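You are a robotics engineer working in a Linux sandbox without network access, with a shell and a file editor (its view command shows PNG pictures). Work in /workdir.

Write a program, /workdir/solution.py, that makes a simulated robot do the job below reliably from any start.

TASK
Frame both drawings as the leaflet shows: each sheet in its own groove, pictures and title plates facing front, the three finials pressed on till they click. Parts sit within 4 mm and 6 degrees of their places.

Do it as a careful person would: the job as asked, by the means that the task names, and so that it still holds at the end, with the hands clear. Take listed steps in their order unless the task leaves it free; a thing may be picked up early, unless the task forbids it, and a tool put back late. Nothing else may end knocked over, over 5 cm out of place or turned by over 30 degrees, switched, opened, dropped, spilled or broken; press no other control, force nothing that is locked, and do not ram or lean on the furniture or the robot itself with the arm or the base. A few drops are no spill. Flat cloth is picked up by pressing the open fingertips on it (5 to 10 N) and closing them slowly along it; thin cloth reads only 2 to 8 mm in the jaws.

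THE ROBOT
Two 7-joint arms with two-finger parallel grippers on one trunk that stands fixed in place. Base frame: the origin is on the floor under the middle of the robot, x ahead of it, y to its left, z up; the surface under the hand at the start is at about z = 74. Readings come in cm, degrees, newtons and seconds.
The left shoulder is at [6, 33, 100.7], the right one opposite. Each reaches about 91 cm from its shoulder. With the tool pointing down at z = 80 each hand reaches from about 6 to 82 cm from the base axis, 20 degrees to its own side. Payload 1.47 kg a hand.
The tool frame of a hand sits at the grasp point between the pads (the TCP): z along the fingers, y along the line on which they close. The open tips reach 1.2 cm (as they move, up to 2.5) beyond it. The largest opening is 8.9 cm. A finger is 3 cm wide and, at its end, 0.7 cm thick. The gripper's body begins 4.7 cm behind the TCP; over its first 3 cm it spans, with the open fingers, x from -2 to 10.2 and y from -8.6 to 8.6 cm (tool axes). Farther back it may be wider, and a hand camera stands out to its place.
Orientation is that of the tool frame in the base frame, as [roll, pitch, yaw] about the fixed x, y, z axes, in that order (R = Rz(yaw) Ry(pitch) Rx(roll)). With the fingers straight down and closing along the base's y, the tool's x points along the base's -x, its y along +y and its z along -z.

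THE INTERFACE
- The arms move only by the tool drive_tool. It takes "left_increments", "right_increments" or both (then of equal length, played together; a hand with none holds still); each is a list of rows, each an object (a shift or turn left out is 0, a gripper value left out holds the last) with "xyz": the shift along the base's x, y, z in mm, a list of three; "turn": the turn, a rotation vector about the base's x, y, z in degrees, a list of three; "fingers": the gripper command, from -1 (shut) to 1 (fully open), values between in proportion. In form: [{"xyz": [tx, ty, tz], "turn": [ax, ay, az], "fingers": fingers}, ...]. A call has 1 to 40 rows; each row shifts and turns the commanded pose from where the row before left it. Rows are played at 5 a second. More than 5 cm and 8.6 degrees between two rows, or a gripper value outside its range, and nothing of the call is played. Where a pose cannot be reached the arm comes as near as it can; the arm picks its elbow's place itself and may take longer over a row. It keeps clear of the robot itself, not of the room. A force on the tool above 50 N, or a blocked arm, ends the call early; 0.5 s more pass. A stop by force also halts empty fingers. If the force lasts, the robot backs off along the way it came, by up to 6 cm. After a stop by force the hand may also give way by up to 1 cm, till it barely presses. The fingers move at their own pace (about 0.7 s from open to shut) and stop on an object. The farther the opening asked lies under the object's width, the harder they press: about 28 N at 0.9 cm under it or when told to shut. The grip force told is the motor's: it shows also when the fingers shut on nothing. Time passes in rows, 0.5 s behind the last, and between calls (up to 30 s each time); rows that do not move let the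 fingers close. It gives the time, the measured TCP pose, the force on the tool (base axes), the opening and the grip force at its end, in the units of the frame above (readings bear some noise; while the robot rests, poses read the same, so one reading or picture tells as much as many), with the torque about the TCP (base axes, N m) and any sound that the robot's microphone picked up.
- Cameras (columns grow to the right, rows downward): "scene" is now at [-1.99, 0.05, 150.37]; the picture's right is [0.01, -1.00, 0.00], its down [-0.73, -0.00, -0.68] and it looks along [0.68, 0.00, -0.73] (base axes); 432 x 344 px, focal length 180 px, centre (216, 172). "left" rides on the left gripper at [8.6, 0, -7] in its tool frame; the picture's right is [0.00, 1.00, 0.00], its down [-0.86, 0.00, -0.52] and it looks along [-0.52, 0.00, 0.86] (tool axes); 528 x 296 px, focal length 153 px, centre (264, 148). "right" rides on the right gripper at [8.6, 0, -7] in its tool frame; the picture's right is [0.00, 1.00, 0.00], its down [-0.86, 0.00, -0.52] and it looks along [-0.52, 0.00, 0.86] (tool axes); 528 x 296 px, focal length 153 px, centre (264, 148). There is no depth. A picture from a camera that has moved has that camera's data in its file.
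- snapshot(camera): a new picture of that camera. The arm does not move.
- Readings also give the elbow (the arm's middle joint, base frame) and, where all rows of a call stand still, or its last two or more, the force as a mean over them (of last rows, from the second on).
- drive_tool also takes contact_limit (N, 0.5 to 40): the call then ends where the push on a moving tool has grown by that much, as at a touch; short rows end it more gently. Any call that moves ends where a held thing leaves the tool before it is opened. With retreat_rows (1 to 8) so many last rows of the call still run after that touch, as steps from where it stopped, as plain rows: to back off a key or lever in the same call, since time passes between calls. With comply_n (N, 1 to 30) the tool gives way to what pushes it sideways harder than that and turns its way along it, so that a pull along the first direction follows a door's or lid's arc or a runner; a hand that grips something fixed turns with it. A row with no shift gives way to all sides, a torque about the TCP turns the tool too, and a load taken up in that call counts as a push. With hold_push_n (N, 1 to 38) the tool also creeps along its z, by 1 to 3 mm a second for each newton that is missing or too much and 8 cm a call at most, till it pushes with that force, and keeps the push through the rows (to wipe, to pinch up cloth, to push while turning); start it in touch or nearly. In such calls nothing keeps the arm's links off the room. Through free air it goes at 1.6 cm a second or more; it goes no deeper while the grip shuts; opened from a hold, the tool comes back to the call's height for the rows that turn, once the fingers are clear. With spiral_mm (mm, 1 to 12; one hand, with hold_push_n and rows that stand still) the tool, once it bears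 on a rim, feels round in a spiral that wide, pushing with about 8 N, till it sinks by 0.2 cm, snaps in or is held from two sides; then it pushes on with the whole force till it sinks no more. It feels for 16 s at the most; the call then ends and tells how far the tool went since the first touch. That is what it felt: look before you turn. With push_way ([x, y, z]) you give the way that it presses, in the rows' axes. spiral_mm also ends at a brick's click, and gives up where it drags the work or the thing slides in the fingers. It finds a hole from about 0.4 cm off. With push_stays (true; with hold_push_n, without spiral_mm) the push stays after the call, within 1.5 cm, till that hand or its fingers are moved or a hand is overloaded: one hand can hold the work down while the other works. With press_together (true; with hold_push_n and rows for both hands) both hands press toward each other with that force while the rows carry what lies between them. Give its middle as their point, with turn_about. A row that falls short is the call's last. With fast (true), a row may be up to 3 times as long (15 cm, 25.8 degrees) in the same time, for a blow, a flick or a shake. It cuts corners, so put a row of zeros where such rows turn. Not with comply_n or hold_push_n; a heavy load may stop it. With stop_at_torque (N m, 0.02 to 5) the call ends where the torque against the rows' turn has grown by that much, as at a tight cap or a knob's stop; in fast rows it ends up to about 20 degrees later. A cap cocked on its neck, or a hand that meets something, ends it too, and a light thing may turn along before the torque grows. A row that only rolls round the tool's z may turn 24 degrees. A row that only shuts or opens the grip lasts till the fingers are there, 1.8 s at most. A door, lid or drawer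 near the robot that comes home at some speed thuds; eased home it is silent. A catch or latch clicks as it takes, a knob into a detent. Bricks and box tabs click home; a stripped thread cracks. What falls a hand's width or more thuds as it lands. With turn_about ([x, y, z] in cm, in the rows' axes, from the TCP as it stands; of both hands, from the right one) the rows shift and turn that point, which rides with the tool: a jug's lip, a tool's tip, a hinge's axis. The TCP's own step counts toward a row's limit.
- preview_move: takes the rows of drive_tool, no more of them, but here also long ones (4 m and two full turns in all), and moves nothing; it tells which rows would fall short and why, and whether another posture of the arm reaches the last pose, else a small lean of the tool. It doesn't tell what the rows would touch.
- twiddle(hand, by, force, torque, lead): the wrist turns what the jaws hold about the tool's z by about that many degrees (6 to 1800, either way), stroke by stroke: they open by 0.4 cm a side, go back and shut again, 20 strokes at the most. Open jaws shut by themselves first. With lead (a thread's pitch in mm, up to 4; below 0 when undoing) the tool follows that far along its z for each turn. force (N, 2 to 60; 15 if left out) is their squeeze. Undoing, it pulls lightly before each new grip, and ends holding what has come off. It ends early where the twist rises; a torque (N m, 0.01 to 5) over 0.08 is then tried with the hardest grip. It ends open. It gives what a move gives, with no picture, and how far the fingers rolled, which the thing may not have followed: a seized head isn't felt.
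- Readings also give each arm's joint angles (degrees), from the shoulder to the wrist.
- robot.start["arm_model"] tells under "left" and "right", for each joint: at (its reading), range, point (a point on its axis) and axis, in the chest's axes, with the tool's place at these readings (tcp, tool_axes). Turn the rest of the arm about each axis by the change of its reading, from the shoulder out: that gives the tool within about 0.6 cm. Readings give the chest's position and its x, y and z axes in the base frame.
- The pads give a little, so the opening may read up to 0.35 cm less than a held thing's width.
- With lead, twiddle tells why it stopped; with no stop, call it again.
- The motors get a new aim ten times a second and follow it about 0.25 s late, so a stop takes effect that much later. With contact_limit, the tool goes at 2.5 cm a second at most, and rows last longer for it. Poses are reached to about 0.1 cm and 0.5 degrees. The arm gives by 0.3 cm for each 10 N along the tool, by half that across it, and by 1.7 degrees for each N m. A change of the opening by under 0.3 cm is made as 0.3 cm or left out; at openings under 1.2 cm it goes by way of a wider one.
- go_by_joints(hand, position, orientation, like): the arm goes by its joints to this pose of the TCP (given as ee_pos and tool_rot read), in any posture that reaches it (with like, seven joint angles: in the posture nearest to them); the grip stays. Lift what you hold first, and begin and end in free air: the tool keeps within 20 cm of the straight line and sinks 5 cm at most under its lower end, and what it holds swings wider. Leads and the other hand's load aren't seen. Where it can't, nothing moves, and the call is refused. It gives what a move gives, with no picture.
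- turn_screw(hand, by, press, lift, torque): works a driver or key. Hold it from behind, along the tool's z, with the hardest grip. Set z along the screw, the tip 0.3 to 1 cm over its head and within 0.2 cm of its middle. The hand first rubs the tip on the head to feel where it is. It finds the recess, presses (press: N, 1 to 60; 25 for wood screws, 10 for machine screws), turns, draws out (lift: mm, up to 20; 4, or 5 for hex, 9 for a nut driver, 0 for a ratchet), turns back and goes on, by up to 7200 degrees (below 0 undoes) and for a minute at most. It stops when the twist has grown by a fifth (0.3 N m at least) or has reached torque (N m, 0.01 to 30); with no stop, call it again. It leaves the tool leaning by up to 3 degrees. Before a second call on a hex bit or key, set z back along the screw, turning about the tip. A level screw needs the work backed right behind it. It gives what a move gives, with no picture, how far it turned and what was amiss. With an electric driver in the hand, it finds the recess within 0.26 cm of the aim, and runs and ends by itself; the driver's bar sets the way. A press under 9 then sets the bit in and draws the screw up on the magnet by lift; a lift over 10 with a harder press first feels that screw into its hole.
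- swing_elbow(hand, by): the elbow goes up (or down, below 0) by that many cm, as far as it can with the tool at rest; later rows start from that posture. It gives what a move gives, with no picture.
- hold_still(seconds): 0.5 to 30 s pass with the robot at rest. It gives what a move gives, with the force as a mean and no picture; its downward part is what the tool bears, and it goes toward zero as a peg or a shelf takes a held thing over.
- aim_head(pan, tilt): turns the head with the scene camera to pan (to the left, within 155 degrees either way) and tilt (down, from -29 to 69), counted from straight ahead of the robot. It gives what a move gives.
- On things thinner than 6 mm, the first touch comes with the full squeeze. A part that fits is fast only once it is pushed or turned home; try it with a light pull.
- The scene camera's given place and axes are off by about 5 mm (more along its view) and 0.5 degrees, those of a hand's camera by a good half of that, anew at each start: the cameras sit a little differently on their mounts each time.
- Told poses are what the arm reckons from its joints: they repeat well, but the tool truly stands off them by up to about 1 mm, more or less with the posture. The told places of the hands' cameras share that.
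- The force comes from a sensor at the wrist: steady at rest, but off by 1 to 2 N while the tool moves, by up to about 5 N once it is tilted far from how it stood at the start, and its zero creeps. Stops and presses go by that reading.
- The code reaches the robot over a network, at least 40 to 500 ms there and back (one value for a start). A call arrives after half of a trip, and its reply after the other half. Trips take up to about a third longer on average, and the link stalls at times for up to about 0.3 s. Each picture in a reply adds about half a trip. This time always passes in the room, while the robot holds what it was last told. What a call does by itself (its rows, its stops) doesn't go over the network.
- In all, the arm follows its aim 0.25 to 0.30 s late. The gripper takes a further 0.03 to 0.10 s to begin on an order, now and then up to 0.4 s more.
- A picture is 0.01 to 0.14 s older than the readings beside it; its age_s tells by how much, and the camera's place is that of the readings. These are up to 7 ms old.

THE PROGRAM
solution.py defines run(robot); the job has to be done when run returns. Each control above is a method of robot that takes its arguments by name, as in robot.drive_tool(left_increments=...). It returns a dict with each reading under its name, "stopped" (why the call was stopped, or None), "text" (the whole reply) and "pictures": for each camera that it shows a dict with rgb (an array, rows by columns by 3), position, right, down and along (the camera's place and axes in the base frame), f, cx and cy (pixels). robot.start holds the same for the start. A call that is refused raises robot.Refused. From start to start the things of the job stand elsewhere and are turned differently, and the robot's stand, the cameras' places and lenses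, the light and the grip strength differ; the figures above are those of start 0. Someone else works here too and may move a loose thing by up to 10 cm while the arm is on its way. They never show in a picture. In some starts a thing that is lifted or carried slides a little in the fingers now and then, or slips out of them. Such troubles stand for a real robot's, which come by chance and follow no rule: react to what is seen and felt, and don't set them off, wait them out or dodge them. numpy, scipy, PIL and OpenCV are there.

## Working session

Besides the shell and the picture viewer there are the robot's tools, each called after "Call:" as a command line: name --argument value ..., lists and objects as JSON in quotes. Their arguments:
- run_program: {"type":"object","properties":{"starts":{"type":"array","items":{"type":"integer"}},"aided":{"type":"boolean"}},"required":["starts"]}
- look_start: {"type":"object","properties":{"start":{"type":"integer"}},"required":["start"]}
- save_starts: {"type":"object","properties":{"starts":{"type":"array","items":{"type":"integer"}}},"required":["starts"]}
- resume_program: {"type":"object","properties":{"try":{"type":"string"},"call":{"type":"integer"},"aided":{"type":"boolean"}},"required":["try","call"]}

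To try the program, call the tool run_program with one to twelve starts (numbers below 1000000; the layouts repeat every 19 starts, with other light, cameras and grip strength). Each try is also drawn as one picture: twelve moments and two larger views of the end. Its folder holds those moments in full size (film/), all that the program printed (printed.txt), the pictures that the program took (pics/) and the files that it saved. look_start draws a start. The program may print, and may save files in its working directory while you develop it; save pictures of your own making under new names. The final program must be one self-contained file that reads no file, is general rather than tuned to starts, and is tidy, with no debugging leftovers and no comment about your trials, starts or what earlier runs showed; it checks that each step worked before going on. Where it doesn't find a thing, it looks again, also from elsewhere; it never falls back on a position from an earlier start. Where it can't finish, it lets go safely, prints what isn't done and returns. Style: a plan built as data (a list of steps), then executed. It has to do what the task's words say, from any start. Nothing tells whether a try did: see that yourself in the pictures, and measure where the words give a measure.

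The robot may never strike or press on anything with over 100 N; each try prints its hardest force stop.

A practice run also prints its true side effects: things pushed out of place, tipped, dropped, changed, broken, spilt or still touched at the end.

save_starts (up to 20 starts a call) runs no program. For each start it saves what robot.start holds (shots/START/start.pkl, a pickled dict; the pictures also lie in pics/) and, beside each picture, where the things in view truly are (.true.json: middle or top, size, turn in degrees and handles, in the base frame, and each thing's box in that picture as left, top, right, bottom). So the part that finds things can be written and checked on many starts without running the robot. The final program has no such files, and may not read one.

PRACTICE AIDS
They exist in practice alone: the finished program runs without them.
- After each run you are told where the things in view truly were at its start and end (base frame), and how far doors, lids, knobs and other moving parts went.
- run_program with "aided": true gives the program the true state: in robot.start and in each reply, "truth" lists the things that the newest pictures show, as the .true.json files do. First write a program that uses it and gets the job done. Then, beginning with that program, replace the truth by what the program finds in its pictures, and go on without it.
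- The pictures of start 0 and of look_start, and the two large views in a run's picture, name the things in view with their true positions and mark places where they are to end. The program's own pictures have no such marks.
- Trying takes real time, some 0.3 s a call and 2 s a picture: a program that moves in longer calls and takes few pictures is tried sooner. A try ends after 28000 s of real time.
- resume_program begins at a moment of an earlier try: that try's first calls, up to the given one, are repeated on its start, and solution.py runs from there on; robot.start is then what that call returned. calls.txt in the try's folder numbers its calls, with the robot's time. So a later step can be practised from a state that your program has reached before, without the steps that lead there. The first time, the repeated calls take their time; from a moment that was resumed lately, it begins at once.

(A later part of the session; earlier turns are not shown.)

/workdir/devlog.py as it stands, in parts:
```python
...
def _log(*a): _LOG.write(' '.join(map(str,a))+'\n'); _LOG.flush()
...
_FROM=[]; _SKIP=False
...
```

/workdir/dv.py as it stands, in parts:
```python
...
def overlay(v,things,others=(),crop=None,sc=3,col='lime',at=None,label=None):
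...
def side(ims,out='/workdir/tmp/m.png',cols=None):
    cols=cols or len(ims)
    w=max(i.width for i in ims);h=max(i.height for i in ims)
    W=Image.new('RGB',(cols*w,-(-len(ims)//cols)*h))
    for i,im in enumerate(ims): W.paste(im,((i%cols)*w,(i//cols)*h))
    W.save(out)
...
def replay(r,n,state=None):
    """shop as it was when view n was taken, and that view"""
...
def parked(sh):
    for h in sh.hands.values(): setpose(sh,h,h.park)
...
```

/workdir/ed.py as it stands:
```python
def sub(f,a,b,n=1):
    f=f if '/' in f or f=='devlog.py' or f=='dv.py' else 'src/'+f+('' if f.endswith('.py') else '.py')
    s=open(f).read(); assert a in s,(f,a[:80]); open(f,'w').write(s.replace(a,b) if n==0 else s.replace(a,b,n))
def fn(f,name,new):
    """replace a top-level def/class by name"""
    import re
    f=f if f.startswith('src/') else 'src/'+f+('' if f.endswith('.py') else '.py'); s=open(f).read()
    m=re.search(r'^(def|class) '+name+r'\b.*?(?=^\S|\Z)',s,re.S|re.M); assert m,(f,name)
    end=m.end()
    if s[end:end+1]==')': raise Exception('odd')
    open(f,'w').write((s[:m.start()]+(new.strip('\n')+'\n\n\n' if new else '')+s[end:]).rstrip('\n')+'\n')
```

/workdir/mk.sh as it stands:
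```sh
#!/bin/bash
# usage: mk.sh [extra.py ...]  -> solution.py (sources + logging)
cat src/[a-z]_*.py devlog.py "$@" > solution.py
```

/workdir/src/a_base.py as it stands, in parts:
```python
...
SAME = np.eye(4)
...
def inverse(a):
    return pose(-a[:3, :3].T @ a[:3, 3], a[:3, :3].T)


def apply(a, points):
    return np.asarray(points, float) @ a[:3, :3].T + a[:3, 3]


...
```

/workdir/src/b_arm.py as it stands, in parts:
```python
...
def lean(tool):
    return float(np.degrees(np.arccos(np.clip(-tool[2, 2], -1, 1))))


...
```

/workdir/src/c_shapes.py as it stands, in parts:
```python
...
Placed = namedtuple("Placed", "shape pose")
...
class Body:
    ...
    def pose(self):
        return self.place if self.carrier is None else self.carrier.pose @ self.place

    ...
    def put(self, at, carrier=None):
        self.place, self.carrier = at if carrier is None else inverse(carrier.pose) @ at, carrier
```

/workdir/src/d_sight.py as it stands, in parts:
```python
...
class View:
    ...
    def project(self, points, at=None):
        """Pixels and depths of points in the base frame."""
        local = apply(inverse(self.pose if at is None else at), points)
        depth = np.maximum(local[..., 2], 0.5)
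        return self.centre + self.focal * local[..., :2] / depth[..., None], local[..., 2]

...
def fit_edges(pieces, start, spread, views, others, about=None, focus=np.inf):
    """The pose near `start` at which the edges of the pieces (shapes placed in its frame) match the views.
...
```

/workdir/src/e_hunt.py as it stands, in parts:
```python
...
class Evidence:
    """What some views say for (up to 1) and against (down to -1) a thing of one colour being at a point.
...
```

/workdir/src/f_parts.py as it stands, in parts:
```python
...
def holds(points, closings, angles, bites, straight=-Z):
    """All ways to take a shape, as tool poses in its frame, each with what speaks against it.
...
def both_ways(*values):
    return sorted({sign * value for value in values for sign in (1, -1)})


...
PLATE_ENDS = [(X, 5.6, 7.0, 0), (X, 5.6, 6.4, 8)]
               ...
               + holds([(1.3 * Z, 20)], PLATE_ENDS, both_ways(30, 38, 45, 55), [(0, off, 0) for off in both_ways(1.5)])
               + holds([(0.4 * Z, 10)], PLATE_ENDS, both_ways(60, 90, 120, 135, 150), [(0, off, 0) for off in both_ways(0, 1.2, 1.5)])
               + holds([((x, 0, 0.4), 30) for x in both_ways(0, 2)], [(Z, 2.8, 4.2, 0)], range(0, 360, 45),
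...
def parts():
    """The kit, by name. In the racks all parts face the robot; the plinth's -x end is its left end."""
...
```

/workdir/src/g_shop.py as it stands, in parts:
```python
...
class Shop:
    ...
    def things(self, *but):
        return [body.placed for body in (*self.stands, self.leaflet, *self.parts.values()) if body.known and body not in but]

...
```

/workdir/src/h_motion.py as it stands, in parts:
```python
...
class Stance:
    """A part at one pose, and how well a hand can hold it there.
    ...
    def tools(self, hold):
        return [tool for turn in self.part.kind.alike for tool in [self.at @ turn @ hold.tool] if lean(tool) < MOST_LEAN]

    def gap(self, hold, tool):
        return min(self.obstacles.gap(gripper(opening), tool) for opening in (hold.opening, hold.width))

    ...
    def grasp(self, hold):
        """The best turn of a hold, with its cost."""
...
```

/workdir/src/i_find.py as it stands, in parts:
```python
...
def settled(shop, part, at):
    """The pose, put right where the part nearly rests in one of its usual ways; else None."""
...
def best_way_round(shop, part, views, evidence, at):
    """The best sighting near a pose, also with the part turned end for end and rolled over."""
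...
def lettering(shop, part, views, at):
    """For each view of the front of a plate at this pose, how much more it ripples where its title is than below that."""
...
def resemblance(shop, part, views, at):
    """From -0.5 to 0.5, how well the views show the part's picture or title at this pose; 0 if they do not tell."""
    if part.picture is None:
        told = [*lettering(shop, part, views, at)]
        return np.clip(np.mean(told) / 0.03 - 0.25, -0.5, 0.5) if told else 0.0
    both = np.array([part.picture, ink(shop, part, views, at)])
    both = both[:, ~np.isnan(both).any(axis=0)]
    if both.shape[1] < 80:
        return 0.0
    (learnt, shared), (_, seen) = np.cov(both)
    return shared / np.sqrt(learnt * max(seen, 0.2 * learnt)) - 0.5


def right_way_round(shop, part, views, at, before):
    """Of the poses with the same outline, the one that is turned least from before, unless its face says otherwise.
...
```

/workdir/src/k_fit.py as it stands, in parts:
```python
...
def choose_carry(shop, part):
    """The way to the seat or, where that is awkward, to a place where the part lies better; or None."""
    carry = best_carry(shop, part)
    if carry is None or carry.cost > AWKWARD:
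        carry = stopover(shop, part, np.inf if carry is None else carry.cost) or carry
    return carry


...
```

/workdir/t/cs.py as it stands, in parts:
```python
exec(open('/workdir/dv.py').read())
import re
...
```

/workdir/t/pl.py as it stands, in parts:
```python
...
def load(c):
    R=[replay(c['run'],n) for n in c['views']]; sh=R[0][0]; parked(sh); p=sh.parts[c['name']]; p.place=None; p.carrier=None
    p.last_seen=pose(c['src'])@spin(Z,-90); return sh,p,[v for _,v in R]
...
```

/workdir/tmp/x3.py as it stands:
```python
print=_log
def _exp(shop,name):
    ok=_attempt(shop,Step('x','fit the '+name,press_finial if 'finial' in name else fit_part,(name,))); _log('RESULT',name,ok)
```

```bash
cd /workdir && sed -n 647,690p runs/050_start64/log.txt | cut -c1-170; echo; sed -n 1019,1040p runs/050_start70/log.txt | cut -c1-170; echo; sed -n 653,690p runs/050_start69/log.txt | cut -c1-170; echo; sed -n 147,215p runs/050_start59/log.txt | cut -c1-150 | grep -v "view" | head -50
```

```text
STEP fit the right title plate c400
 choose_carry right cost 36.8 hold 3 w 5.6 cam 177 lean 16 -> -178 16 False [9.1s]
   c401 t707.2 drive r n18 [49.82, -30.73, 82.53] F [0.1, 0.5, 0.7] op 7.0  
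   c402 view 103 right
 anchor right rack share 0.77 len 219 at [ 61.21 -35.5   75.88] -3.4  [0.1s]
 presence right title plate 0.95 [0.0s]
   c403 t709.0 drive r n3 [49.86, -30.83, 81.33] F [0.3, 0.1, 0.7] op 7.0  
   c404 t711.0 drive r n6 [50.09, -30.77, 78.49] F [0.3, 0.1, 0.4] op 7.0  
   c405 t712.9 drive r n1 [50.04, -30.78, 78.56] F [0.5, 0.1, 0.5] op 5.6  
   c406 t714.2 drive r n3 [50.02, -30.82, 80.52] F [0.4, 0.5, 0.3] op 5.6  
   c407 t717.8 drive r n16 [47.24, -10.17, 91.34] F [0.5, 0.3, 0.8] op 0.0 stopped in row 14 (right hand): the held thin thud
 REGAIN
   c408 t721.2 drive r n14 [35.92, -37.42, 107.3] F [0.2, 0.1, 0.8] op 0.0  
   c409 t726.9 go_by r n0 [34.03, -42.04, 110.05] F [-0.4, 0.0, 1.0] op 0.0  
   c410 view 104 scene
 find_stand left rack True [62.06 28.06 75.9 ] -0.2 [0.6s]
 find_stand right rack True [ 61.21 -35.5   75.88] -3.4 [0.6s]
 find_stand plinth True [51.2  -4.03 76.41] -88.0 [0.5s]
   c411 view 105 scene
   c412 t733.6 drive r n15 [41.03, -10.17, 100.04] F [0.1, 0.1, 0.7] op 8.88  
   c413 view 106 right
   c414 t736.4 drive r n9 [38.06, -9.76, 100.0] F [0.0, 0.2, 1.1] op 8.88  
   c415 view 107 right
   c416 t739.3 drive r n9 [38.59, -6.31, 100.07] F [0.1, -0.3, 0.8] op 8.88  
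   c417 view 108 right
 best_way_round right title plate 0.76 [49.53 -9.18 76.58] up [-0. -1.  0.] [0.1s]
 hunt right title plate 0.76 [49.53 -9.18 76.58] up [-0. -1.  0.] [5.2s]
   c418 t753.9 drive r n40 [46.82, -9.1, 84.05] F [0.8, 0.3, 0.8] op 8.88  
   c419 t754.9 drive r n1 [46.81, -9.16, 84.06] F [0.5, 0.1, 0.8] op 8.88  
   c420 view 109 right
   c421 t764.4 drive r n40 [49.38, -22.52, 98.04] F [0.0, 0.2, 0.3] op 8.88  
   c422 t765.7 drive r n2 [49.31, -22.51, 94.5] F [0.3, -0.1, 0.8] op 8.88  
   c423 view 110 right
 best_way_round right title plate 0.75 [49.58 -9.15 76.76] up [-0.   -1.   -0.07] [0.1s]
 inspect right title plate True  [1.1s]
 choose_carry right cost 81.5 hold 20 w 5.6 cam -180 lean 48 -> -90 38 True [12.6s]
   c424 t782.7 drive r n10 [33.84, -42.07, 109.89] F [0.2, -0.2, 0.2] op 8.88  
   c425 t792.8 drive r n39 [47.87, -9.26, 96.2] F [0.4, 0.8, 0.8] op 6.97  
   c426 view 111 right
   c427 t794.5 drive r n3 [47.84, -9.25, 94.95] F [0.6, 0.6, 0.2] op 6.97  
   c428 t801.7 drive r n32 [47.98, -9.13, 79.59] F [0.3, 0.7, 0.4] op 6.97  
   c429 t804.2 drive r n7 [48.01, -9.17, 78.8] F [0.3, 0.4, 0.2] op 6.97 stopped in row 7 (right hand): the force on t 
   c430 t805.2 drive r n1 [47.78, -9.15, 79.02] F [0.2, 0.5, 0.4] op 6.97  
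   c431 t807.0 drive r n1 [47.78, -9.14, 79.05] F [0.2, 0.5, 0.4] op 5.6  

STEP fit the right title plate c665
 choose_carry left cost 32.5 hold 0 w 5.6 cam 180 lean 22 -> -175 22 False [7.0s]
   c666 t1286.4 drive r n39 [34.0, -41.88, 110.12] F [0.0, -0.3, -0.2] op 7.0  
   c667 t1287.8 go_by r n0 [34.06, -42.02, 110.02] F [-0.2, 0.0, 0.3] op 7.0  
   c668 t1298.2 drive l n40 [51.3, -27.8, 82.62] F [0.2, -0.8, 1.0] op 7.0  
   c669 t1299.8 drive l n1 [51.32, -27.8, 82.49] F [0.1, -0.8, 1.1] op 7.0  
   c670 view 151 left
 anchor right rack share 0.76 len 247 at [ 62.11 -31.98  75.79] -0.0  [0.1s]
 presence right title plate 0.88 [0.0s]
   c671 t1301.4 drive l n3 [51.28, -27.9, 81.36] F [0.1, -1.1, 0.8] op 7.0  
   c672 t1303.3 drive l n6 [51.55, -27.95, 78.55] F [0.1, -1.1, 1.0] op 7.0  
   c673 t1304.9 drive l n1 [51.52, -27.96, 78.58] F [0.5, -0.6, 1.1] op 5.61  
   c674 t1306.1 drive l n3 [51.49, -27.91, 80.56] F [0.1, -0.9, 0.7] op 5.61  
   c675 t1308.6 drive l n12 [50.34, -19.07, 98.6] F [0.0, -1.1, 0.8] op 0.0 stopped in row 8 (left hand): the held thing  thud
 REGAIN
   c676 t1317.0 drive l n38 [34.14, 42.16, 110.17] F [-0.2, -0.7, 0.4] op 0.0  
   c677 view 152 scene
 find_stand left rack True [62.07 27.94 75.77] 0.3 [0.5s]
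 find_stand right rack True [ 62.11 -31.98  75.79] -0.0 [0.6s]
 find_stand plinth True [51.94 -2.22 76.4 ] -85.0 [0.5s]
   c678 view 153 scene
   c679 t1323.3 drive r n15 [43.37, -19.06, 99.93] F [-0.1, -0.1, 0.2] op 8.88  

STEP fit the right title plate c406
 choose_carry right cost 34.4 hold 3 w 5.6 cam -179 lean 16 -> -180 16 False [8.8s]
   c407 t633.8 drive r n18 [50.62, -30.38, 82.51] F [0.7, -0.4, 0.5] op 7.0  
   c408 view 103 right
 anchor right rack share 0.75 len 224 at [ 62.2  -34.29  75.87] 0.7  [0.1s]
 presence right title plate 0.96 [0.0s]
   c409 t635.2 drive r n3 [50.69, -30.39, 81.32] F [0.3, -0.2, 0.3] op 7.0  
   c410 t637.0 drive r n6 [50.63, -30.44, 78.59] F [0.8, -0.5, 0.5] op 7.0  
   c411 t638.5 drive r n1 [50.58, -30.42, 78.55] F [0.4, 0.0, 0.1] op 5.61  
   c412 t639.7 drive r n3 [50.64, -30.47, 80.56] F [0.4, -0.4, 0.1] op 5.61  
   c413 t645.2 drive r n15 [38.36, -39.0, 103.86] F [0.6, 0.0, 0.2] op 5.61  
 REGAIN
   c414 t647.0 drive r n5 [38.37, -38.88, 103.87] F [0.3, 0.1, 0.2] op 5.61  
   c415 t650.6 drive r n15 [52.47, -6.26, 79.19] F [-7.8, -11.0, 23.4] op 5.68  
 REGAIN
   c416 t655.2 drive r n22 [36.34, -37.54, 107.75] F [0.4, -0.3, 0.3] op 5.64  
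   c417 t660.9 go_by r n0 [34.0, -42.0, 109.97] F [0.3, -0.2, 0.1] op 5.64  
   c418 view 104 scene
 find_stand left rack True [62.11 27.89 75.86] -0.1 [0.5s]
 find_stand right rack True [ 62.2  -34.29  75.87] 0.7 [0.5s]
 find_stand plinth True [55.38 -0.66 76.4 ] -88.9 [0.4s]
   c419 t671.2 drive r n39 [51.24, -6.7, 84.37] F [0.5, 0.1, 0.3] op 5.64  
   c420 view 105 right
 !anchor: the plinth is not where it was
 !measure: the plinth is not where it was
 REGAIN
   c421 t675.2 drive r n14 [36.63, -36.7, 106.19] F [0.1, 0.0, 0.2] op 5.64  
   c422 t680.8 go_by r n0 [33.98, -42.04, 110.01] F [0.5, 0.2, 0.2] op 5.64  
   c423 view 106 scene
 find_stand left rack True [62.11 27.89 75.86] -0.1 [0.6s]
 find_stand right rack True [ 62.2  -34.29  75.87] 0.7 [0.5s]
 find_stand plinth True [55.38 -0.66 76.4 ] -88.9 [0.4s]
   c424 t691.2 drive r n39 [51.3, -6.66, 84.34] F [0.4, -0.3, 0.2] op 5.64  
   c425 view 107 right
 anchor plinth share 0.49 len 339 at [55.33 -0.72 76.39] -89.1  [0.4s]
 measure right title plate moved in tool [ 0.   -0.02  0.05  0.03 -3.75  0.09] over seat [-0.2   0.18  5.46  3.92 -0.19]  [0.6s]
   c426 t693.8 drive r n4 [51.29, -6.9, 80.97] F [0.3, -0.2, 0.2] op 5.64  
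   c427 t694.6 drive r n1 [51.29, -6.9, 81.0] F [0.3, -0.3, 0.3] op 5.64  

STEP fit the middle post c85
 choose_carry left cost 3.6 hold 0 w 3.0 cam 90 lean 0 -> 86 0 False [0.4s]
   c86 t182.5 drive r n13 [34.0, -42.0, 109.99] F [0.5, 0.1, -0.2] op 5.21  
   c87 t185.9 drive l n13 [63.94, 23.2, 94.53] F [0.0, 0.1, -0.1] op 5.24  
 anchor left rack share 0.79 len 224 at [61.84 33.13 75.8 ] 0.1  [0.1s]
 presence middle post 0.92 [0.0s]
   c89 t187.9 drive l n3 [63.89, 23.29, 93.3] F [0.1, 0.1, -0.1] op 5.21  
   c90 t191.2 drive l n12 [63.88, 23.32, 87.56] F [0.1, -0.1, -0.3] op 5.21  
   c91 t192.5 drive l n1 [63.87, 23.31, 87.57] F [-0.1, 0.1, -0.3] op 3.0  
   c92 t193.9 drive l n3 [63.89, 23.31, 89.58] F [0.1, 0.1, -0.7] op 3.0  
   c93 t195.4 drive l n10 [60.17, 16.36, 95.61] F [-0.4, -1.0, -0.2] op 0.0 stopped in row 5 (left hand): the held thing  
 REGAIN
   c94 t198.7 drive l n12 [33.93, 41.92, 109.98] F [0.1, -0.1, -0.3] op 0.0  
 find_stand left rack True [61.84 33.13 75.8 ] 0.1 [1.0s]
 find_stand right rack True [ 61.9  -26.87  75.88] 0.1 [0.9s]
 find_stand plinth True [51.69  3.27 76.41] -93.8 [0.2s]
   c97 t206.0 drive l n15 [53.15, 16.37, 100.02] F [-0.3, -0.4, 0.2] op 8.89  
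   c99 t209.0 drive l n9 [50.2, 15.9, 100.03] F [0.0, -0.1, -0.3] op 8.89  
   c101 t211.9 drive l n9 [50.67, 12.51, 99.98] F [0.0, 0.3, -0.2] op 8.89  
 best_way_round middle post 0.65 [63.8  23.38 83.64] up [0.   0.01 1.  ] [0.3s]
 hunt middle post 0.65 [63.8  23.38 84.38] up [0. 0. 1.] [5.2s]
   c103 t220.0 drive l n8 [63.73, 26.15, 96.31] F [0.1, 0.0, -0.4] op 8.89  
   c105 t229.2 drive l n39 [58.7, 20.33, 95.16] F [0.0, -0.2, -0.2] op 8.89  
 best_way_round middle post 0.71 [63.95 23.32 83.54] up [ 0. -0.  1.] [0.2s]
 best_way_round middle post 0.78 [63.95 23.32 82.72] up [-0.  0.  1.] [0.1s]
 hunt middle post 0.78 [63.95 23.33 82.73] up [-0.  0.  1.] [2.6s]
 inspect middle post True  [3.2s]
 choose_carry left cost 3.9 hold 0 w 3.0 cam -84 lean 0 -> -94 0 False [0.5s]
   c107 t236.6 drive l n12 [63.76, 23.17, 94.42] F [0.0, 0.2, -0.3] op 5.17  
   c109 t238.4 drive l n3 [63.71, 23.24, 93.18] F [-0.1, 0.0, -0.3] op 5.17  
   c110 t241.6 drive l n12 [63.97, 23.32, 87.34] F [0.0, 0.0, 0.0] op 5.17  
   c111 t243.0 drive l n1 [63.98, 23.29, 87.37] F [0.5, -0.5, -0.1] op 3.04  
   c112 t244.4 drive l n3 [63.99, 23.38, 89.44] F [0.8, 1.3, -7.3] op 3.04  
   c113 t247.2 drive l n10 [52.98, 2.82, 93.81] F [0.0, 0.7, 7.1] op 3.04  
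 REGAIN
   c114 t252.8 drive l n25 [35.52, 38.84, 107.82] F [0.3, -0.1, -0.6] op 3.0  
   c115 t258.6 go_by l n0 [34.04, 41.99, 109.99] F [0.1, 0.1, -0.7] op 3.0  
 find_stand left rack True [53.39 13.15 75.8 ] -3.8 [0.9s]
 find_stand right rack True [ 61.9  -26.87  75.88] 0.1 [0.9s]
 find_stand plinth True [ 52.56 -13.31  76.4 ] -84.7 [0.2s]
   c117 t267.9 drive l n30 [54.0, -13.22, 92.87] F [0.1, 0.3, -0.9] op 3.0  
 !anchor: the plinth is not where it was
 !measure: the plinth is not where it was
 REGAIN
   c119 t275.0 drive l n29 [33.95, 42.09, 110.0] F [0.1, 0.0, -0.7] op 3.0  
 find_stand left rack True [53.39 13.15 75.8 ] -3.8 [0.9s]
 find_stand right rack True [ 61.9  -26.87  75.88] 0.1 [0.8s]
 find_stand plinth True [ 52.56 -13.31  76.4 ] -84.7 [0.2s]
   c121 t279.0 drive l n30 [37.68, 31.88, 109.47] F [-0.1, 0.1, -0.5] op 0.0 stopped in row 6 (left hand): the held thing  thud, thud
 REGAIN
```

```bash
cd /workdir && cat > go.sh <<'E'
# usage: go.sh RUN:CALL ...   (state: that call's state file, else the state of the next view)
cd /workdir; ./py - "$@" <<'P'
import sys,glob,re,os,pickle
D={}
for a in sys.argv[1:]:
    r,c=a.split(':'); d=glob.glob(f'/workdir/runs/{r}')[0]; L=open(d+'/log.txt').read()
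    w=[w for w,n in re.findall(r'STEP (.*) c(\d+)\n',L) if int(n)<=int(c)][-1]
    t=float(re.search(r'^'+c+r' (\S+) s',open(d+'/calls.txt').read(),re.M)[1])
    if os.path.exists(f'{d}/state_c{c}.pkl'): st=open(f'{d}/state_c{c}.pkl','rb').read()
    else:
        v=next(int(v) for n,v in re.findall(r'c(\d+) view (\d+)',L) if int(n)>int(c)); st=pickle.dumps(pickle.load(open(f'{d}/v{v:03d}.pkl','rb'))['state'])
    D[t]=(w,st,int(c)); print(r,c,w)
open('/workdir/tmp/extra.py','w').write(f'''_CASES={D!r}
_run3=run
def run(robot):
    w,s,c=_CASES[min(_CASES,key=lambda t:abs(t-robot.start["t"]))]; _FROM[:]=[w,s]; _N[1]=c; _W[0]=w; _run3(robot)
_W=[None]
def _once(shop,name):
    try: _exp(shop,name)
    except Trouble as e: _log('TROUBLE',e)
    raise SystemExit
_mp=make_plan
def make_plan(): return [s._replace(action=_once) if s.words==_W[0] else s for s in _mp()]
''')
P
./mk.sh tmp/extra.py ${X:-tmp/x3.py}
E
./go.sh 050_start64:409 050_start70:676 050_start59:94 050_start69:406 050_start60:329; cat lg.sh
```

```text
050_start64 409 fit the right title plate
050_start70 676 fit the right title plate
050_start59 94 fit the middle post
050_start69 406 fit the right title plate
050_start60 329 fit the right finial
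# short log of a run: lg.sh 040 [n]
grep -v '^   c\|best_way_round\|resemblance\|find_stand\|anchor\|stripes\|best_lift\|presence\|measure\|choose_carry F\| drag \|REGAIN\|^calls\|^STEP' /workdir/runs/$1*/log.txt | awk '/^ hunt/{h=$0;next} /^ inspect/{if(h)print h; h=""} {print}' | sed 's/ \[[0-9.]*s\]//; s/  */ /g; s/\(left\|right\) \(drawing\|backing\|mount\|pane\|title plate\|finial\) //' | cut -c1-130 | head -${2:-40}
```

Call:
resume_program --try "050_start59" --call 94

```text
start 59: the program ran to its end; ended at 259 s after 38 calls; force stops 0; side effects: none; picture: runs/051_start59/film.png
truly, at the start (base frame, cm): frame plinth middle [57.7, -1.2, 75.2], turned -174.0 degrees; end post middle [64.0, 29.0, 82.9], turned -90.0 degrees; middle post middle [64.0, 23.2, 82.9], turned -90.0 degrees; end post middle [64.0, -23.0, 82.9], turned 90.0 degrees; glazing pane middle [60.5, 39.0, 81.1], turned -90.0 degrees; window mount middle [55.8, 39.0, 81.2], turned -90.0 degrees; pot study middle [51.5, 39.0, 81.1], turned -90.0 degrees; backing board middle [65.0, 39.0, 81.1], turned -90.0 degrees; gold title plate middle [51.5, 29.0, 76.4], turned -90.0 degrees; glazing pane middle [60.5, -33.0, 81.1], turned -90.0 degrees; window mount middle [55.8, -33.0, 81.2], turned -90.0 degrees; leaf study middle [51.5, -33.0, 81.1], turned -90.0 degrees; backing board middle [65.0, -33.0, 81.1], turned -90.0 degrees; silver title plate middle [51.5, -23.0, 76.4], turned -90.0 degrees; top rail middle [62.0, -17.1, 77.2], turned 0.0 degrees; finial middle [57.0, 29.0, 77.3], turned -90.0 degrees
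truly, at the end (base frame, cm): frame plinth middle [51.8, 3.1, 75.2], turned -94.0 degrees; end post middle [54.1, 15.2, 83.5], turned -94.0 degrees; middle post middle [53.3, 3.0, 83.5], turned -93.0 degrees; end post middle [52.4, -9.2, 83.5], turned 86.0 degrees; glazing pane middle [60.5, 39.0, 81.1], turned -90.0 degrees; window mount middle [55.8, 39.0, 81.2], turned -90.0 degrees; pot study middle [51.5, 39.0, 81.1], turned -90.0 degrees; backing board middle [65.0, 39.0, 81.1], turned -90.0 degrees; gold title plate middle [51.5, 29.0, 76.4], turned -90.0 degrees; glazing pane middle [60.5, -33.0, 81.1], turned -90.0 degrees; window mount middle [55.8, -33.0, 81.2], turned -90.0 degrees; leaf study middle [51.5, -33.0, 81.1], turned -90.0 degrees; backing board middle [65.0, -33.0, 81.1], turned -90.0 degrees; silver title plate middle [51.5, -23.0, 76.4], turned -90.0 degrees; top rail middle [62.0, -17.1, 77.2], turned 0.0 degrees; finial middle [57.0, 23.2, 77.3], turned -90.0 degrees
```

Call:
resume_program --try "050_start64" --call 409

```text
start 64: the program ran to its end; ended at 785 s after 25 calls; force stops 0; side effects: none; picture: runs/052_start64/film.png
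truly, at the start (base frame, cm): frame plinth middle [57.2, -3.0, 75.2], turned -26.0 degrees; end post middle [64.0, 24.0, 82.9], turned -90.0 degrees; middle post middle [64.0, 18.2, 82.9], turned -90.0 degrees; end post middle [63.3, -31.7, 82.9], turned 87.0 degrees; glazing pane middle [60.5, 34.0, 81.1], turned -90.0 degrees; window mount middle [55.8, 34.0, 81.2], turned -90.0 degrees; pot study middle [51.5, 34.0, 81.1], turned -90.0 degrees; backing board middle [65.0, 34.0, 81.1], turned -90.0 degrees; gold title plate middle [51.5, 24.0, 76.4], turned -90.0 degrees; glazing pane middle [59.2, -41.5, 81.1], turned -93.0 degrees; window mount middle [54.6, -41.2, 81.2], turned -93.0 degrees; leaf study middle [50.3, -41.0, 81.1], turned -93.0 degrees; backing board middle [63.7, -41.7, 81.1], turned -93.0 degrees; silver title plate middle [50.8, -31.0, 76.4], turned -93.0 degrees; top rail middle [61.6, -25.7, 77.2], turned -3.0 degrees; finial middle [57.0, 24.0, 77.3], turned -90.0 degrees
truly, at the end (base frame, cm): frame plinth middle [51.0, -4.1, 75.2], turned -87.0 degrees; end post middle [51.9, 8.1, 83.5], turned -89.0 degrees; middle post middle [52.4, -4.0, 83.5], turned 92.0 degrees; end post middle [53.0, -16.2, 83.5], turned 92.0 degrees; glazing pane middle [51.2, 2.0, 83.2], turned -87.0 degrees; window mount middle [51.8, 2.0, 83.2], turned -87.0 degrees; pot study middle [52.5, 2.0, 83.2], turned -87.0 degrees; backing board middle [53.1, 2.0, 83.2], turned -87.0 degrees; gold title plate middle [47.6, 1.9, 76.8], turned -87.0 degrees; glazing pane middle [51.8, -10.2, 83.2], turned -88.0 degrees; window mount middle [52.4, -10.2, 83.2], turned -87.0 degrees; leaf study middle [53.0, -10.2, 83.2], turned -87.0 degrees; silver title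 plate middle [49.5, -9.2, 76.6], turned -89.0 degrees; top rail middle [52.5, -4.0, 90.6], turned -87.0 degrees; finial middle [51.9, 8.1, 92.7], turned -133.0 degrees; finial middle [52.4, -4.0, 92.7], turned -87.0 degrees
```

```bash
cd /workdir; cut -c1-170 runs/052_start64/log.txt | grep -v "^   c.*drive"; tail -3 runs/052_start64/calls.txt | cut -c1-150; grep -c . runs/051_start59/log.txt; grep "PREVIEW\|RESULT\|!\|fit the" runs/051_start59/log.txt | cut -c1-200
```

```text
STEP fit the right title plate c409
   c410 view 1 scene
   c413 view 2 right
   c416 view 3 right
   c419 view 4 right
 best_way_round right title plate 0.97 [49.55 -9.21 76.58] up [-0.  1. -0.] [0.3s]
 hunt right title plate 0.98 [49.55 -9.21 76.58] up [-0.  1. -0.] [9.2s]
 resemblance 0.00 [0.0s]
 resemblance 0.00 [0.0s]
 resemblance 0.00 [0.0s]
 resemblance 0.00 [0.0s]
   c422 view 5 right
   c425 view 6 right
   c428 view 7 right
   c432 view 8 right
 best_way_round right title plate 0.91 [49.52 -9.18 76.81] up [-0.02 -1.   -0.04] [0.2s]
 resemblance 0.02 [0.0s]
 resemblance 0.00 [0.0s]
 resemblance -0.50 [0.0s]
 resemblance 0.00 [0.0s]
 resemblance 0.02 [0.0s]
 inspect right title plate True  [1.4s]
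 choose_carry False [0.7s]
 best_slide None [6.0s]
 !drag: the right title plate cannot be moved as it lies
fit the right title plate: the right title plate cannot be moved as it lies
RESULT right title plate False
calls 434 views 8 cpu 19
432 774.4 s snapshot
433 781.8 s preview_move
434 784.7 s drive_tool
49
STEP fit the middle post c94
RESULT middle post True
```

```bash
cd /workdir && cat > t/q1.py <<'E'
exec(open('/workdir/dv.py').read())
R=[replay('052',n) for n in range(5,9)]; sh=R[-1][0]; V=[v for _,v in R]; parked(sh); p=sh.parts['right title plate']
print(p.pose, p.middle, sh.plinth.pose[:3,3])
ev=Evidence(V,'silver',sh.things(p))
s=best_way_round(sh,p,V,ev,p.pose); print(s.merit,apply(s.pose,p.shape.middle))
r=right_way_round(sh,p,V,s.pose,p.pose); print(r, [*lettering(sh,p,V,r)])
at=settled(sh,p,r); print(at)
side([overlay(v,[Placed(p.shape,r)],[],tuple(np.r_[c-(50,35),c+(50,35)]),4) for v in V for c in [v.project(p.middle)[0].astype(int)]],cols=2)
for a in (r,at):
  p.put(a)
  for h in sh.hands.values():
    st=Stance(sh,h,p,a)
    print(h.side,[(round(hd.cost),round(lean(t)),round(st.gap(hd,t),2),round(st.grasp(hd).cost)if np.isfinite(st.grasp(hd).cost) else -1) for hd in p.kind.holds for t in st.tools(hd) if st.gap(hd,t)>-0.15])
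E
./py t/q1.py
```

```text
[[ 0.02  0.    1.   49.16]
 [-1.    0.    0.02 -9.22]
 [-0.   -1.    0.   76.58]
 [ 0.    0.    0.    1.  ]] [49.55 -9.21 76.58] [51.2  -4.03 76.41]
0.9141997847757753 [49.52 -9.18 76.81]
[[ 0.01 -0.04  1.   49.12]
 [-1.    0.02  0.01 -9.19]
 [-0.02 -1.   -0.04 76.83]
 [ 0.    0.    0.    1.  ]] [np.float32(0.0049543045), np.float32(0.016387917), np.float32(0.003645108), np.float32(0.0074789263)]
[[ 0.01 -0.    1.   49.12]
 [-1.    0.    0.01 -9.19]
 [ 0.   -1.   -0.   76.56]
 [ 0.    0.    0.    1.  ]]
left [(10, 42, -0.11, -1), (10, 42, -0.13, -1), (10, 57, 0.32, -1), (10, 57, 0.08, -1), (18, 42, 0.12, -1), (18, 42, -0.1, -1), (18, 57, 0.2, -1), (18, 57, 0.08, -1)]
right [(10, 42, -0.11, -1), (10, 42, -0.13, -1), (10, 57, 0.32, -1), (10, 57, 0.08, -1), (18, 42, 0.12, -1), (18, 42, -0.1, -1), (18, 57, 0.2, -1), (18, 57, 0.08, -1)]
left [(10, 45, -0.07, -1), (10, 60, 0.14, -1), (10, 60, -0.12, -1), (18, 45, -0.07, -1), (18, 45, -0.01, -1), (18, 60, 0.14, -1), (18, 60, -0.12, -1)]
right [(10, 45, -0.07, -1), (10, 60, 0.14, -1), (10, 60, -0.12, -1), (18, 45, -0.07, -1), (18, 45, -0.01, -1), (18, 60, 0.14, -1), (18, 60, -0.12, -1)]
```

View /workdir/tmp/m.png

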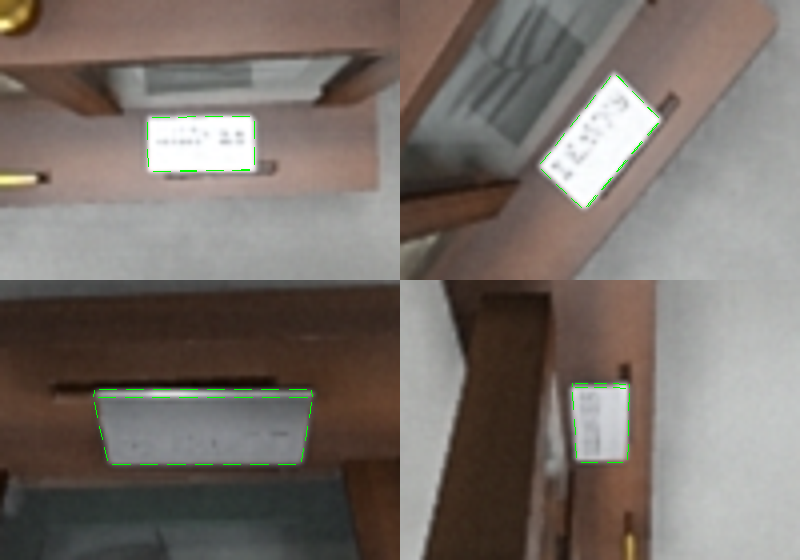

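```bash
cd /workdir && ./py - <<'E'
from ed import *
sub('i_find','np.clip(np.mean(told) / 0.03 - 0.25, -0.5, 0.5)','np.clip(np.mean(told) / 0.02 - 0.17, -0.5, 0.5)')
sub('f_parts','''               + holds([(0.4 * Z, 10)], PLATE_ENDS''','''               + holds([(-0.5 * Z, 20)], PLATE_ENDS, both_ways(125, 135, 142, 150), [(0, off, 0) for off in both_ways(1.5)])
               + holds([(0.4 * Z, 10)], PLATE_ENDS''')
E
cat >> t/q1.py <<'E'
  t0=time.time(); c=choose_carry(sh,p); print(c and (c.cost,c.hand.side,c.hold.cost,lean(c.take),lean(c.leave),c.stopover,(c.leave@inverse(c.hold.tool))[2,:3]),time.time()-t0)
E
./py t/q1.py | tail -6 | cut -c1-400
```

```text
left [(10, 42, -0.11, -1), (10, 42, -0.13, -1), (10, 57, 0.32, -1), (10, 57, 0.08, -1), (18, 42, 0.12, -1), (18, 42, -0.1, -1), (18, 57, 0.2, -1), (18, 57, 0.08, -1), (20, 32, 0.21, -1), (20, 42, 0.37, 27), (20, 49, 0.37, -1), (20, 49, 0.37, 25), (20, 57, 0.37, -1), (28, 32, 0.17, -1), (28, 42, 0.37, 27), (28, 49, 0.37, -1), (28, 49, 0.37, 25), (28, 57, 0.37, -1)]
right [(10, 42, -0.11, -1), (10, 42, -0.13, -1), (10, 57, 0.32, -1), (10, 57, 0.08, -1), (18, 42, 0.12, -1), (18, 42, -0.1, -1), (18, 57, 0.2, -1), (18, 57, 0.08, -1), (20, 32, 0.21, -1), (20, 42, 0.37, 37), (20, 49, 0.37, -1), (20, 49, 0.37, 32), (20, 57, 0.37, -1), (28, 32, 0.17, -1), (28, 42, 0.37, 37), (28, 49, 0.37, -1), (28, 49, 0.37, 32), (28, 57, 0.37, -1)]
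(np.float64(81.50178781105441), 'right', 20, 42.482570595115234, 45.0, True, array([ 0., -1.,  0.])) 1.8588531017303467
left [(10, 45, -0.07, -1), (10, 60, 0.14, -1), (10, 60, -0.12, -1), (18, 45, -0.07, -1), (18, 45, -0.01, -1), (18, 60, 0.14, -1), (18, 60, -0.12, -1), (20, 35, 0.14, -1), (20, 45, 0.02, -1), (20, 45, 0.14, 26), (20, 52, 0.14, -1), (20, 52, 0.14, 25), (20, 60, 0.14, -1), (28, 35, 0.14, -1), (28, 45, 0.02, -1), (28, 45, 0.14, 26), (28, 52, 0.14, -1), (28, 52, 0.14, 25), (28, 60, 0.14, -1)]
right [(10, 45, -0.07, -1), (10, 60, 0.14, -1), (10, 60, -0.12, -1), (18, 45, -0.07, -1), (18, 45, -0.01, -1), (18, 60, 0.14, -1), (18, 60, -0.12, -1), (20, 35, 0.14, -1), (20, 45, 0.02, -1), (20, 45, 0.14, 34), (20, 52, 0.14, -1), (20, 52, 0.14, 33), (20, 60, 0.14, -1), (28, 35, 0.14, -1), (28, 45, 0.02, -1), (28, 45, 0.14, 34), (28, 52, 0.14, -1), (28, 52, 0.14, 33), (28, 60, 0.14, -1)]
(np.float64(78.33932603208078), 'right', 20, 44.99999999999995, 45.0, True, array([ 0., -1.,  0.])) 1.8617658615112305
```

```bash
cd /workdir && ./go.sh 050_start64:409 050_start70:676 050_start69:406 050_start60:329 >/dev/null
```

```text
(no output)
```

Call:
resume_program --try "050_start64" --call 409

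```text
start 64: the program ran to its end; ended at 1040 s after 130 calls; force stops 0; side effects: none; picture: runs/053_start64/film.png
truly, at the start (base frame, cm): frame plinth middle [57.2, -3.0, 75.2], turned -26.0 degrees; end post middle [64.0, 24.0, 82.9], turned -90.0 degrees; middle post middle [64.0, 18.2, 82.9], turned -90.0 degrees; end post middle [63.3, -31.7, 82.9], turned 87.0 degrees; glazing pane middle [60.5, 34.0, 81.1], turned -90.0 degrees; window mount middle [55.8, 34.0, 81.2], turned -90.0 degrees; pot study middle [51.5, 34.0, 81.1], turned -90.0 degrees; backing board middle [65.0, 34.0, 81.1], turned -90.0 degrees; gold title plate middle [51.5, 24.0, 76.4], turned -90.0 degrees; glazing pane middle [59.2, -41.5, 81.1], turned -93.0 degrees; window mount middle [54.6, -41.2, 81.2], turned -93.0 degrees; leaf study middle [50.3, -41.0, 81.1], turned -93.0 degrees; backing board middle [63.7, -41.7, 81.1], turned -93.0 degrees; silver title plate middle [50.8, -31.0, 76.4], turned -93.0 degrees; top rail middle [61.6, -25.7, 77.2], turned -3.0 degrees; finial middle [57.0, 24.0, 77.3], turned -90.0 degrees
truly, at the end (base frame, cm): frame plinth middle [51.0, -4.1, 75.2], turned -87.0 degrees; end post middle [51.9, 8.1, 83.5], turned -89.0 degrees; middle post middle [52.4, -4.0, 83.5], turned 92.0 degrees; end post middle [53.0, -16.2, 83.5], turned 92.0 degrees; glazing pane middle [51.2, 2.0, 83.2], turned -87.0 degrees; window mount middle [51.8, 2.0, 83.2], turned -87.0 degrees; pot study middle [52.5, 2.0, 83.2], turned -87.0 degrees; gold title plate middle [47.6, 1.9, 76.8], turned -87.0 degrees; glazing pane middle [51.8, -10.2, 83.2], turned -88.0 degrees; window mount middle [52.4, -10.2, 83.2], turned -87.0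 degrees; leaf study middle [53.0, -10.2, 83.2], turned -87.0 degrees; silver title plate middle [49.6, -9.3, 76.6], turned -96.0 degrees; top rail middle [52.5, -4.0, 90.6], turned -87.0 degrees; finial middle [51.9, 8.1, 92.7], turned -133.0 degrees; finial middle [52.4, -4.0, 92.7], turned -87.0 degrees; finial middle [53.0, -16.2, 92.7], turned -86.0 degrees
```

Call:
resume_program --try "050_start70" --call 676

```text
start 70: the program ran to its end; ended at 1559 s after 128 calls; force stops 0; side effects: none; picture: runs/054_start70/film.png
truly, at the start (base frame, cm): frame plinth middle [57.0, 4.2, 75.2], turned -8.0 degrees; end post middle [64.0, 24.0, 82.9], turned -90.0 degrees; middle post middle [64.0, 18.2, 82.9], turned -90.0 degrees; end post middle [64.0, -28.0, 82.9], turned 90.0 degrees; glazing pane middle [60.5, 34.0, 81.1], turned -90.0 degrees; window mount middle [55.8, 34.0, 81.2], turned -90.0 degrees; pot study middle [51.5, 34.0, 81.1], turned -90.0 degrees; backing board middle [65.0, 34.0, 81.1], turned -90.0 degrees; gold title plate middle [51.5, 24.0, 76.4], turned -90.0 degrees; glazing pane middle [60.5, -38.0, 81.1], turned -90.0 degrees; window mount middle [55.8, -38.0, 81.2], turned -90.0 degrees; leaf study middle [51.5, -38.0, 81.1], turned -90.0 degrees; backing board middle [65.0, -38.0, 81.1], turned -90.0 degrees; silver title plate middle [51.5, -28.0, 76.4], turned -90.0 degrees; top rail middle [62.0, -22.1, 77.2], turned 0.0 degrees; finial middle [56.7, 22.6, 76.7], turned 49.0 degrees
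truly, at the end (base frame, cm): frame plinth middle [51.8, -2.1, 75.2], turned -85.0 degrees; end post middle [52.1, 10.2, 83.5], turned -86.0 degrees; middle post middle [53.2, -2.0, 83.5], turned -85.0 degrees; end post middle [54.3, -14.1, 83.5], turned 94.0 degrees; glazing pane middle [51.7, 4.1, 83.2], turned -85.0 degrees; window mount middle [52.4, 4.1, 83.2], turned -85.0 degrees; pot study middle [53.0, 4.2, 83.2], turned -85.0 degrees; backing board middle [53.6, 4.2, 83.2], turned -85.0 degrees; gold title plate middle [48.2, 3.6, 76.8], turned -85.0 degrees; glazing pane middle [52.8, -8.1, 83.2], turned -85.0 degrees; window mount middle [53.4, -8.1, 83.2], turned -85.0 degrees; leaf study middle [54.1, -8.1, 83.2], turned -85.0 degrees; backing board middle [54.7, -8.0, 83.2], turned -85.0 degrees; silver title plate middle [49.2, -8.5, 76.8], turned -85.0 degrees; top rail middle [53.3, -1.9, 90.6], turned -85.0 degrees; finial middle [52.1, 10.2, 92.7], turned -114.0 degrees
```

```bash
cd /workdir; for r in 053 054; do cut -c1-170 runs/${r}_*/log.txt | grep -v "^   c\|resembl\|find_stand"|head -50; done
```

```text
STEP fit the right title plate c409
 best_way_round right title plate 0.98 [49.55 -9.22 76.58] up [0. 1. 0.] [0.3s]
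 hunt right title plate 0.98 [49.55 -9.22 76.58] up [0. 1. 0.] [8.3s]
 best_way_round right title plate 0.92 [49.52 -9.18 76.82] up [-0.02 -1.   -0.04] [0.2s]
 inspect right title plate True  [1.3s]
 choose_carry right cost 80.9 hold 20 w 5.6 cam 180 lean 42 -> -90 45 True [2.0s]
fit the right title plate: the right hand lost what it held
 REGAIN
  PREVIEW c446 n15 right hand would fall short: row 13, 14 (row 13: the arm would meet the robot's body; short by 2.5 cm and 7.0 degrees; another posture of the arm reach
 best_way_round right title plate 0.99 [49.65 -9.18 76.58] up [0. 1. 0.] [0.3s]
 hunt right title plate 0.99 [49.65 -9.18 76.58] up [0. 1. 0.] [8.2s]
 best_way_round right title plate 0.93 [49.63 -9.17 76.61] up [-0. -1.  0.] [0.2s]
 inspect right title plate True  [1.4s]
 choose_carry right cost 88.3 hold 20 w 5.6 cam 174 lean 52 -> -90 38 True [8.1s]
fit the right title plate: the right title plate is not where it was
 REGAIN
  PREVIEW c478 n16 right hand would fall short: row 14, 15 (row 14: the arm would meet the robot's body; short by 2.7 cm and 8.0 degrees; another posture of the arm reach
 best_way_round right title plate 0.97 [49.64 -9.19 76.58] up [0. 1. 0.] [0.2s]
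 hunt right title plate 0.97 [49.64 -9.19 76.58] up [0. 1. 0.] [8.9s]
 best_way_round right title plate 0.92 [49.64 -9.14 76.59] up [-0.  1. -0.] [0.2s]
 inspect right title plate True  [1.4s]
 choose_carry right cost 103.3 hold 20 w 5.6 cam 174 lean 52 -> -90 38 True [7.9s]
fit the right title plate: the right title plate is not where it was
 REGAIN
  PREVIEW c511 n16 right hand would fall short: row 13, 14, 15 (row 13: the arm would meet the robot's body; short by 0.3 cm and 1.0 degrees; another posture of the arm r
 best_way_round right title plate 0.98 [49.63 -9.18 76.59] up [ 0. -1. -0.] [0.2s]
 hunt right title plate 0.98 [49.63 -9.18 76.59] up [ 0. -1. -0.] [8.0s]
 best_way_round right title plate 0.92 [49.64 -9.17 76.6 ] up [-0.  1. -0.] [0.3s]
 inspect right title plate True  [1.4s]
 choose_carry False [1.2s]
 best_slide None [6.1s]
 !drag: the right title plate cannot be moved as it lies
fit the right title plate: the right title plate cannot be moved as it lies
RESULT right title plate False
calls 539 views 38 cpu 79
STEP fit the right title plate c676
 best_way_round right title plate 0.95 [ 46.92 -28.82  75.4 ] up [ 0.4  -0.91 -0.12] [0.1s]
 hunt right title plate 0.95 [ 46.92 -28.82  75.4 ] up [ 0.4  -0.91 -0.12] [7.7s]
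 best_way_round right title plate 0.88 [ 46.9  -28.83  75.41] up [-0.37 -0.92  0.12] [0.1s]
 inspect right title plate True  [0.7s]
 choose_carry right cost 68.2 hold 20 w 5.6 cam -59 lean 35 -> 180 55 True [14.0s]
fit the right title plate: the right hand lost what it held
 REGAIN
 best_way_round right title plate 0.98 [ 43.53 -36.24  74.15] up [ 0.  1. -0.] [0.2s]
 hunt right title plate 0.98 [ 43.53 -36.24  74.15] up [ 0.  1. -0.] [7.0s]
 best_way_round right title plate 0.97 [ 43.49 -36.29  74.16] up [ 0.  1. -0.] [0.2s]
 inspect right title plate True  [0.6s]
 choose_carry right cost 83.0 hold 20 w 5.6 cam -131 lean 35 -> 180 55 True [16.5s]
 best_way_round right title plate 0.86 [ 38.16 -32.21  75.42] up [ 0. -0.  1.] [0.2s]
 inspect right title plate True  [0.9s]
 choose_carry right cost 33.1 hold 0 w 5.6 cam 0 lean 16 -> -175 16 False [12.2s]
 anchor plinth share 0.77 len 376 at [51.85 -2.18 76.43] -85.0  [0.3s]
 measure right title plate moved in tool [-0.   -0.02  0.    0.01 -1.07  0.26] over seat [-0.11  0.08 15.31  0.79 -0.15]  [0.4s]
 anchor plinth share 0.69 len 294 at [51.91 -2.25 76.45] -84.8  [0.3s]
 measure right title plate moved in tool [ 0.21  0.01  0.17 -0.02  7.85 -0.24] over seat [-0.14 -0.53  1.65 -7.59  0.18]  [0.4s]
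 anchor plinth share 0.69 len 294 at [51.88 -2.23 76.4 ] -84.8  [0.2s]
 measure right title plate moved in tool [-0.1  -0.01  0.18  0.04 -7.6   0.26] over seat [ 0.23  0.46  1.51  7.6  -0.05]  [0.4s]
 insert right title plate height 0.49 [1.2s]
 anchor plinth share 0.65 len 336 at [52.04 -2.32 76.3 ] -85.1  [0.3s]
 presence right title plate 1.00 [0.0s]
 seated right title plate share 0.87 len 22 off [-0.09 -0.12  0.06] 0.3
RESULT right title plate True
calls 804 views 28 cpu 71
```

```bash
cd /workdir && grep -n -A12 "choose_carry right cost 80.9" runs/053_*/log.txt | cut -c1-200; grep -n -A8 "choose_carry right cost 88.3" runs/053_*/log.txt | cut -c1-200; grep -n -A14 "choose_carry right cost 68.2" runs/054_*/log.txt | cut -c1-200
```

```text
31: choose_carry right cost 80.9 hold 20 w 5.6 cam 180 lean 42 -> -90 45 True [2.0s]
32-   c434 t779.9 drive r n10 [34.03, -42.3, 109.91] F [0.1, -0.2, 0.7] op 8.88  
33-   c436 t790.0 drive r n39 [48.44, -9.85, 96.24] F [0.2, 0.7, 0.2] op 6.97  
34-   c437 view 9 right
35-   c438 t791.7 drive r n3 [48.33, -9.74, 94.97] F [0.6, 0.5, 0.4] op 6.97  
36-   c439 t798.9 drive r n32 [48.26, -9.12, 79.65] F [0.4, 1.2, 0.4] op 6.97  
37-   c440 t801.0 drive r n7 [48.26, -9.14, 78.96] F [0.7, 0.3, 0.3] op 6.97  
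38-   c441 t802.0 drive r n1 [48.02, -9.14, 79.16] F [0.4, 0.4, 0.2] op 6.97  
39-   c442 t803.9 drive r n1 [48.03, -9.13, 79.17] F [0.6, 0.3, 0.5] op 5.6  
40-   c443 t805.2 drive r n3 [48.05, -9.13, 81.15] F [0.3, 0.7, 0.3] op 5.6  
41-   c445 t807.8 drive r n40 [47.83, -9.57, 99.14] F [0.6, 1.0, 1.1] op 0.0 stopped in row 6 (right hand): the held thing thud
42-fit the right title plate: the right hand lost what it held
43- REGAIN
78: choose_carry right cost 88.3 hold 20 w 5.6 cam 174 lean 52 -> -90 38 True [8.1s]
79-   c474 t878.6 drive r n10 [34.13, -42.07, 109.94] F [0.3, -0.1, 0.4] op 8.88  
80-   c476 t889.2 drive r n39 [48.15, -9.02, 97.03] F [0.3, 0.6, 0.6] op 7.0  
81-   c477 view 19 right
82-fit the right title plate: the right title plate is not where it was
83- REGAIN
84-  PREVIEW c478 n16 right hand would fall short: row 14, 15 (row 14: the arm would meet the robot's body; short by 2.7 cm and 8.0 degrees; another posture of the arm reaches the last pose)
85-   c480 t898.4 drive r n38 [34.12, -42.11, 110.03] F [-0.1, 0.2, 0.5] op 7.0  
86-   c481 view 20 scene
29: choose_carry right cost 68.2 hold 20 w 5.6 cam -59 lean 35 -> 180 55 True [14.0s]
30-   c700 t1370.7 drive r n27 [45.17, -30.16, 80.76] F [-0.1, 0.5, 0.1] op 7.0  
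31-   c701 view 9 right
32-   c702 t1372.2 drive r n3 [45.6, -30.08, 79.62] F [-0.4, 0.3, -0.6] op 7.0  
33-   c703 t1373.6 drive r n4 [46.15, -29.78, 77.88] F [-0.1, 0.5, -0.3] op 7.0  
34-   c704 t1375.5 drive r n1 [46.14, -29.79, 77.9] F [-0.4, 0.3, -0.4] op 5.54  
35-   c705 t1376.7 drive r n3 [45.4, -30.01, 79.73] F [-0.6, 0.0, -0.6] op 5.54  
36-   c707 t1379.2 drive r n21 [43.38, -30.95, 83.83] F [-0.5, 0.2, 0.0] op 0.0 stopped in row 9 (right hand): the held thing 
37-fit the right title plate: the right hand lost what it held
38- REGAIN
39-   c709 t1382.1 drive r n10 [34.01, -41.99, 109.95] F [0.2, 0.1, -0.2] op 0.0  
40-   c710 view 10 scene
41- find_stand left rack True [62.07 27.94 75.77] 0.3 [0.5s]
42- find_stand right rack True [ 62.11 -31.98  75.79] -0.0 [0.5s]
43- find_stand plinth True [51.94 -2.22 76.4 ] -85.0 [0.5s]
```

```bash
cd /workdir && cat > t/q2.py <<'E'
exec(open('/workdir/dv.py').read())
sh,v=replay('053',19); p=sh.parts['right title plate']
fit = fit_edges([(p.shape, SAME)], p.pose, [0.12, 0.12, 0.05, 0.3, 0.3, 1.0], [v], sh.things(p), pose(p.middle)); print(fit.length,fit.share,v.project(p.middle))
side([overlay(v,[p.placed],sh.things(p),None,1.5)])
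R=[replay('053',n) for n in range(35,39)]; sh=R[-1][0]; V=[v for _,v in R]; parked(sh); p=sh.parts['right title plate']
ev=Evidence(V,'silver',sh.things(p))
s=best_way_round(sh,p,V,ev,p.pose); a=right_way_round(sh,p,V,s.pose,p.pose); print(a); p.put(a)
for h in sh.hands.values():
    st=Stance(sh,h,p,a)
    print(h.side,[(round(hd.cost),round(lean(t)),round(st.gap(hd,t),2),round(st.grasp(hd).cost)if np.isfinite(st.grasp(hd).cost) else -1) for hd in p.kind.holds for t in st.tools(hd) if st.gap(hd,t)>0.0])
E
./py t/q2.py
```

```text
0.0 0.0 (array([261.74, -36.15]), array(13.6))
[[-0.11 -0.   -0.99 50.04]
 [-0.99 -0.    0.11 -9.22]
 [-0.    1.   -0.   76.6 ]
 [ 0.    0.    0.    1.  ]]
left [(20, 45, 0.06, -1), (20, 52, 0.17, -1), (20, 52, 0.17, -1), (20, 60, 0.17, -1), (28, 35, 0.03, -1), (28, 45, 0.17, -1), (28, 52, 0.17, -1), (28, 52, 0.17, -1), (28, 60, 0.17, -1)]
right [(20, 45, 0.06, -1), (20, 52, 0.17, -1), (20, 52, 0.17, -1), (20, 60, 0.17, -1), (28, 35, 0.03, -1), (28, 45, 0.17, -1), (28, 52, 0.17, -1), (28, 52, 0.17, -1), (28, 60, 0.17, -1)]
```

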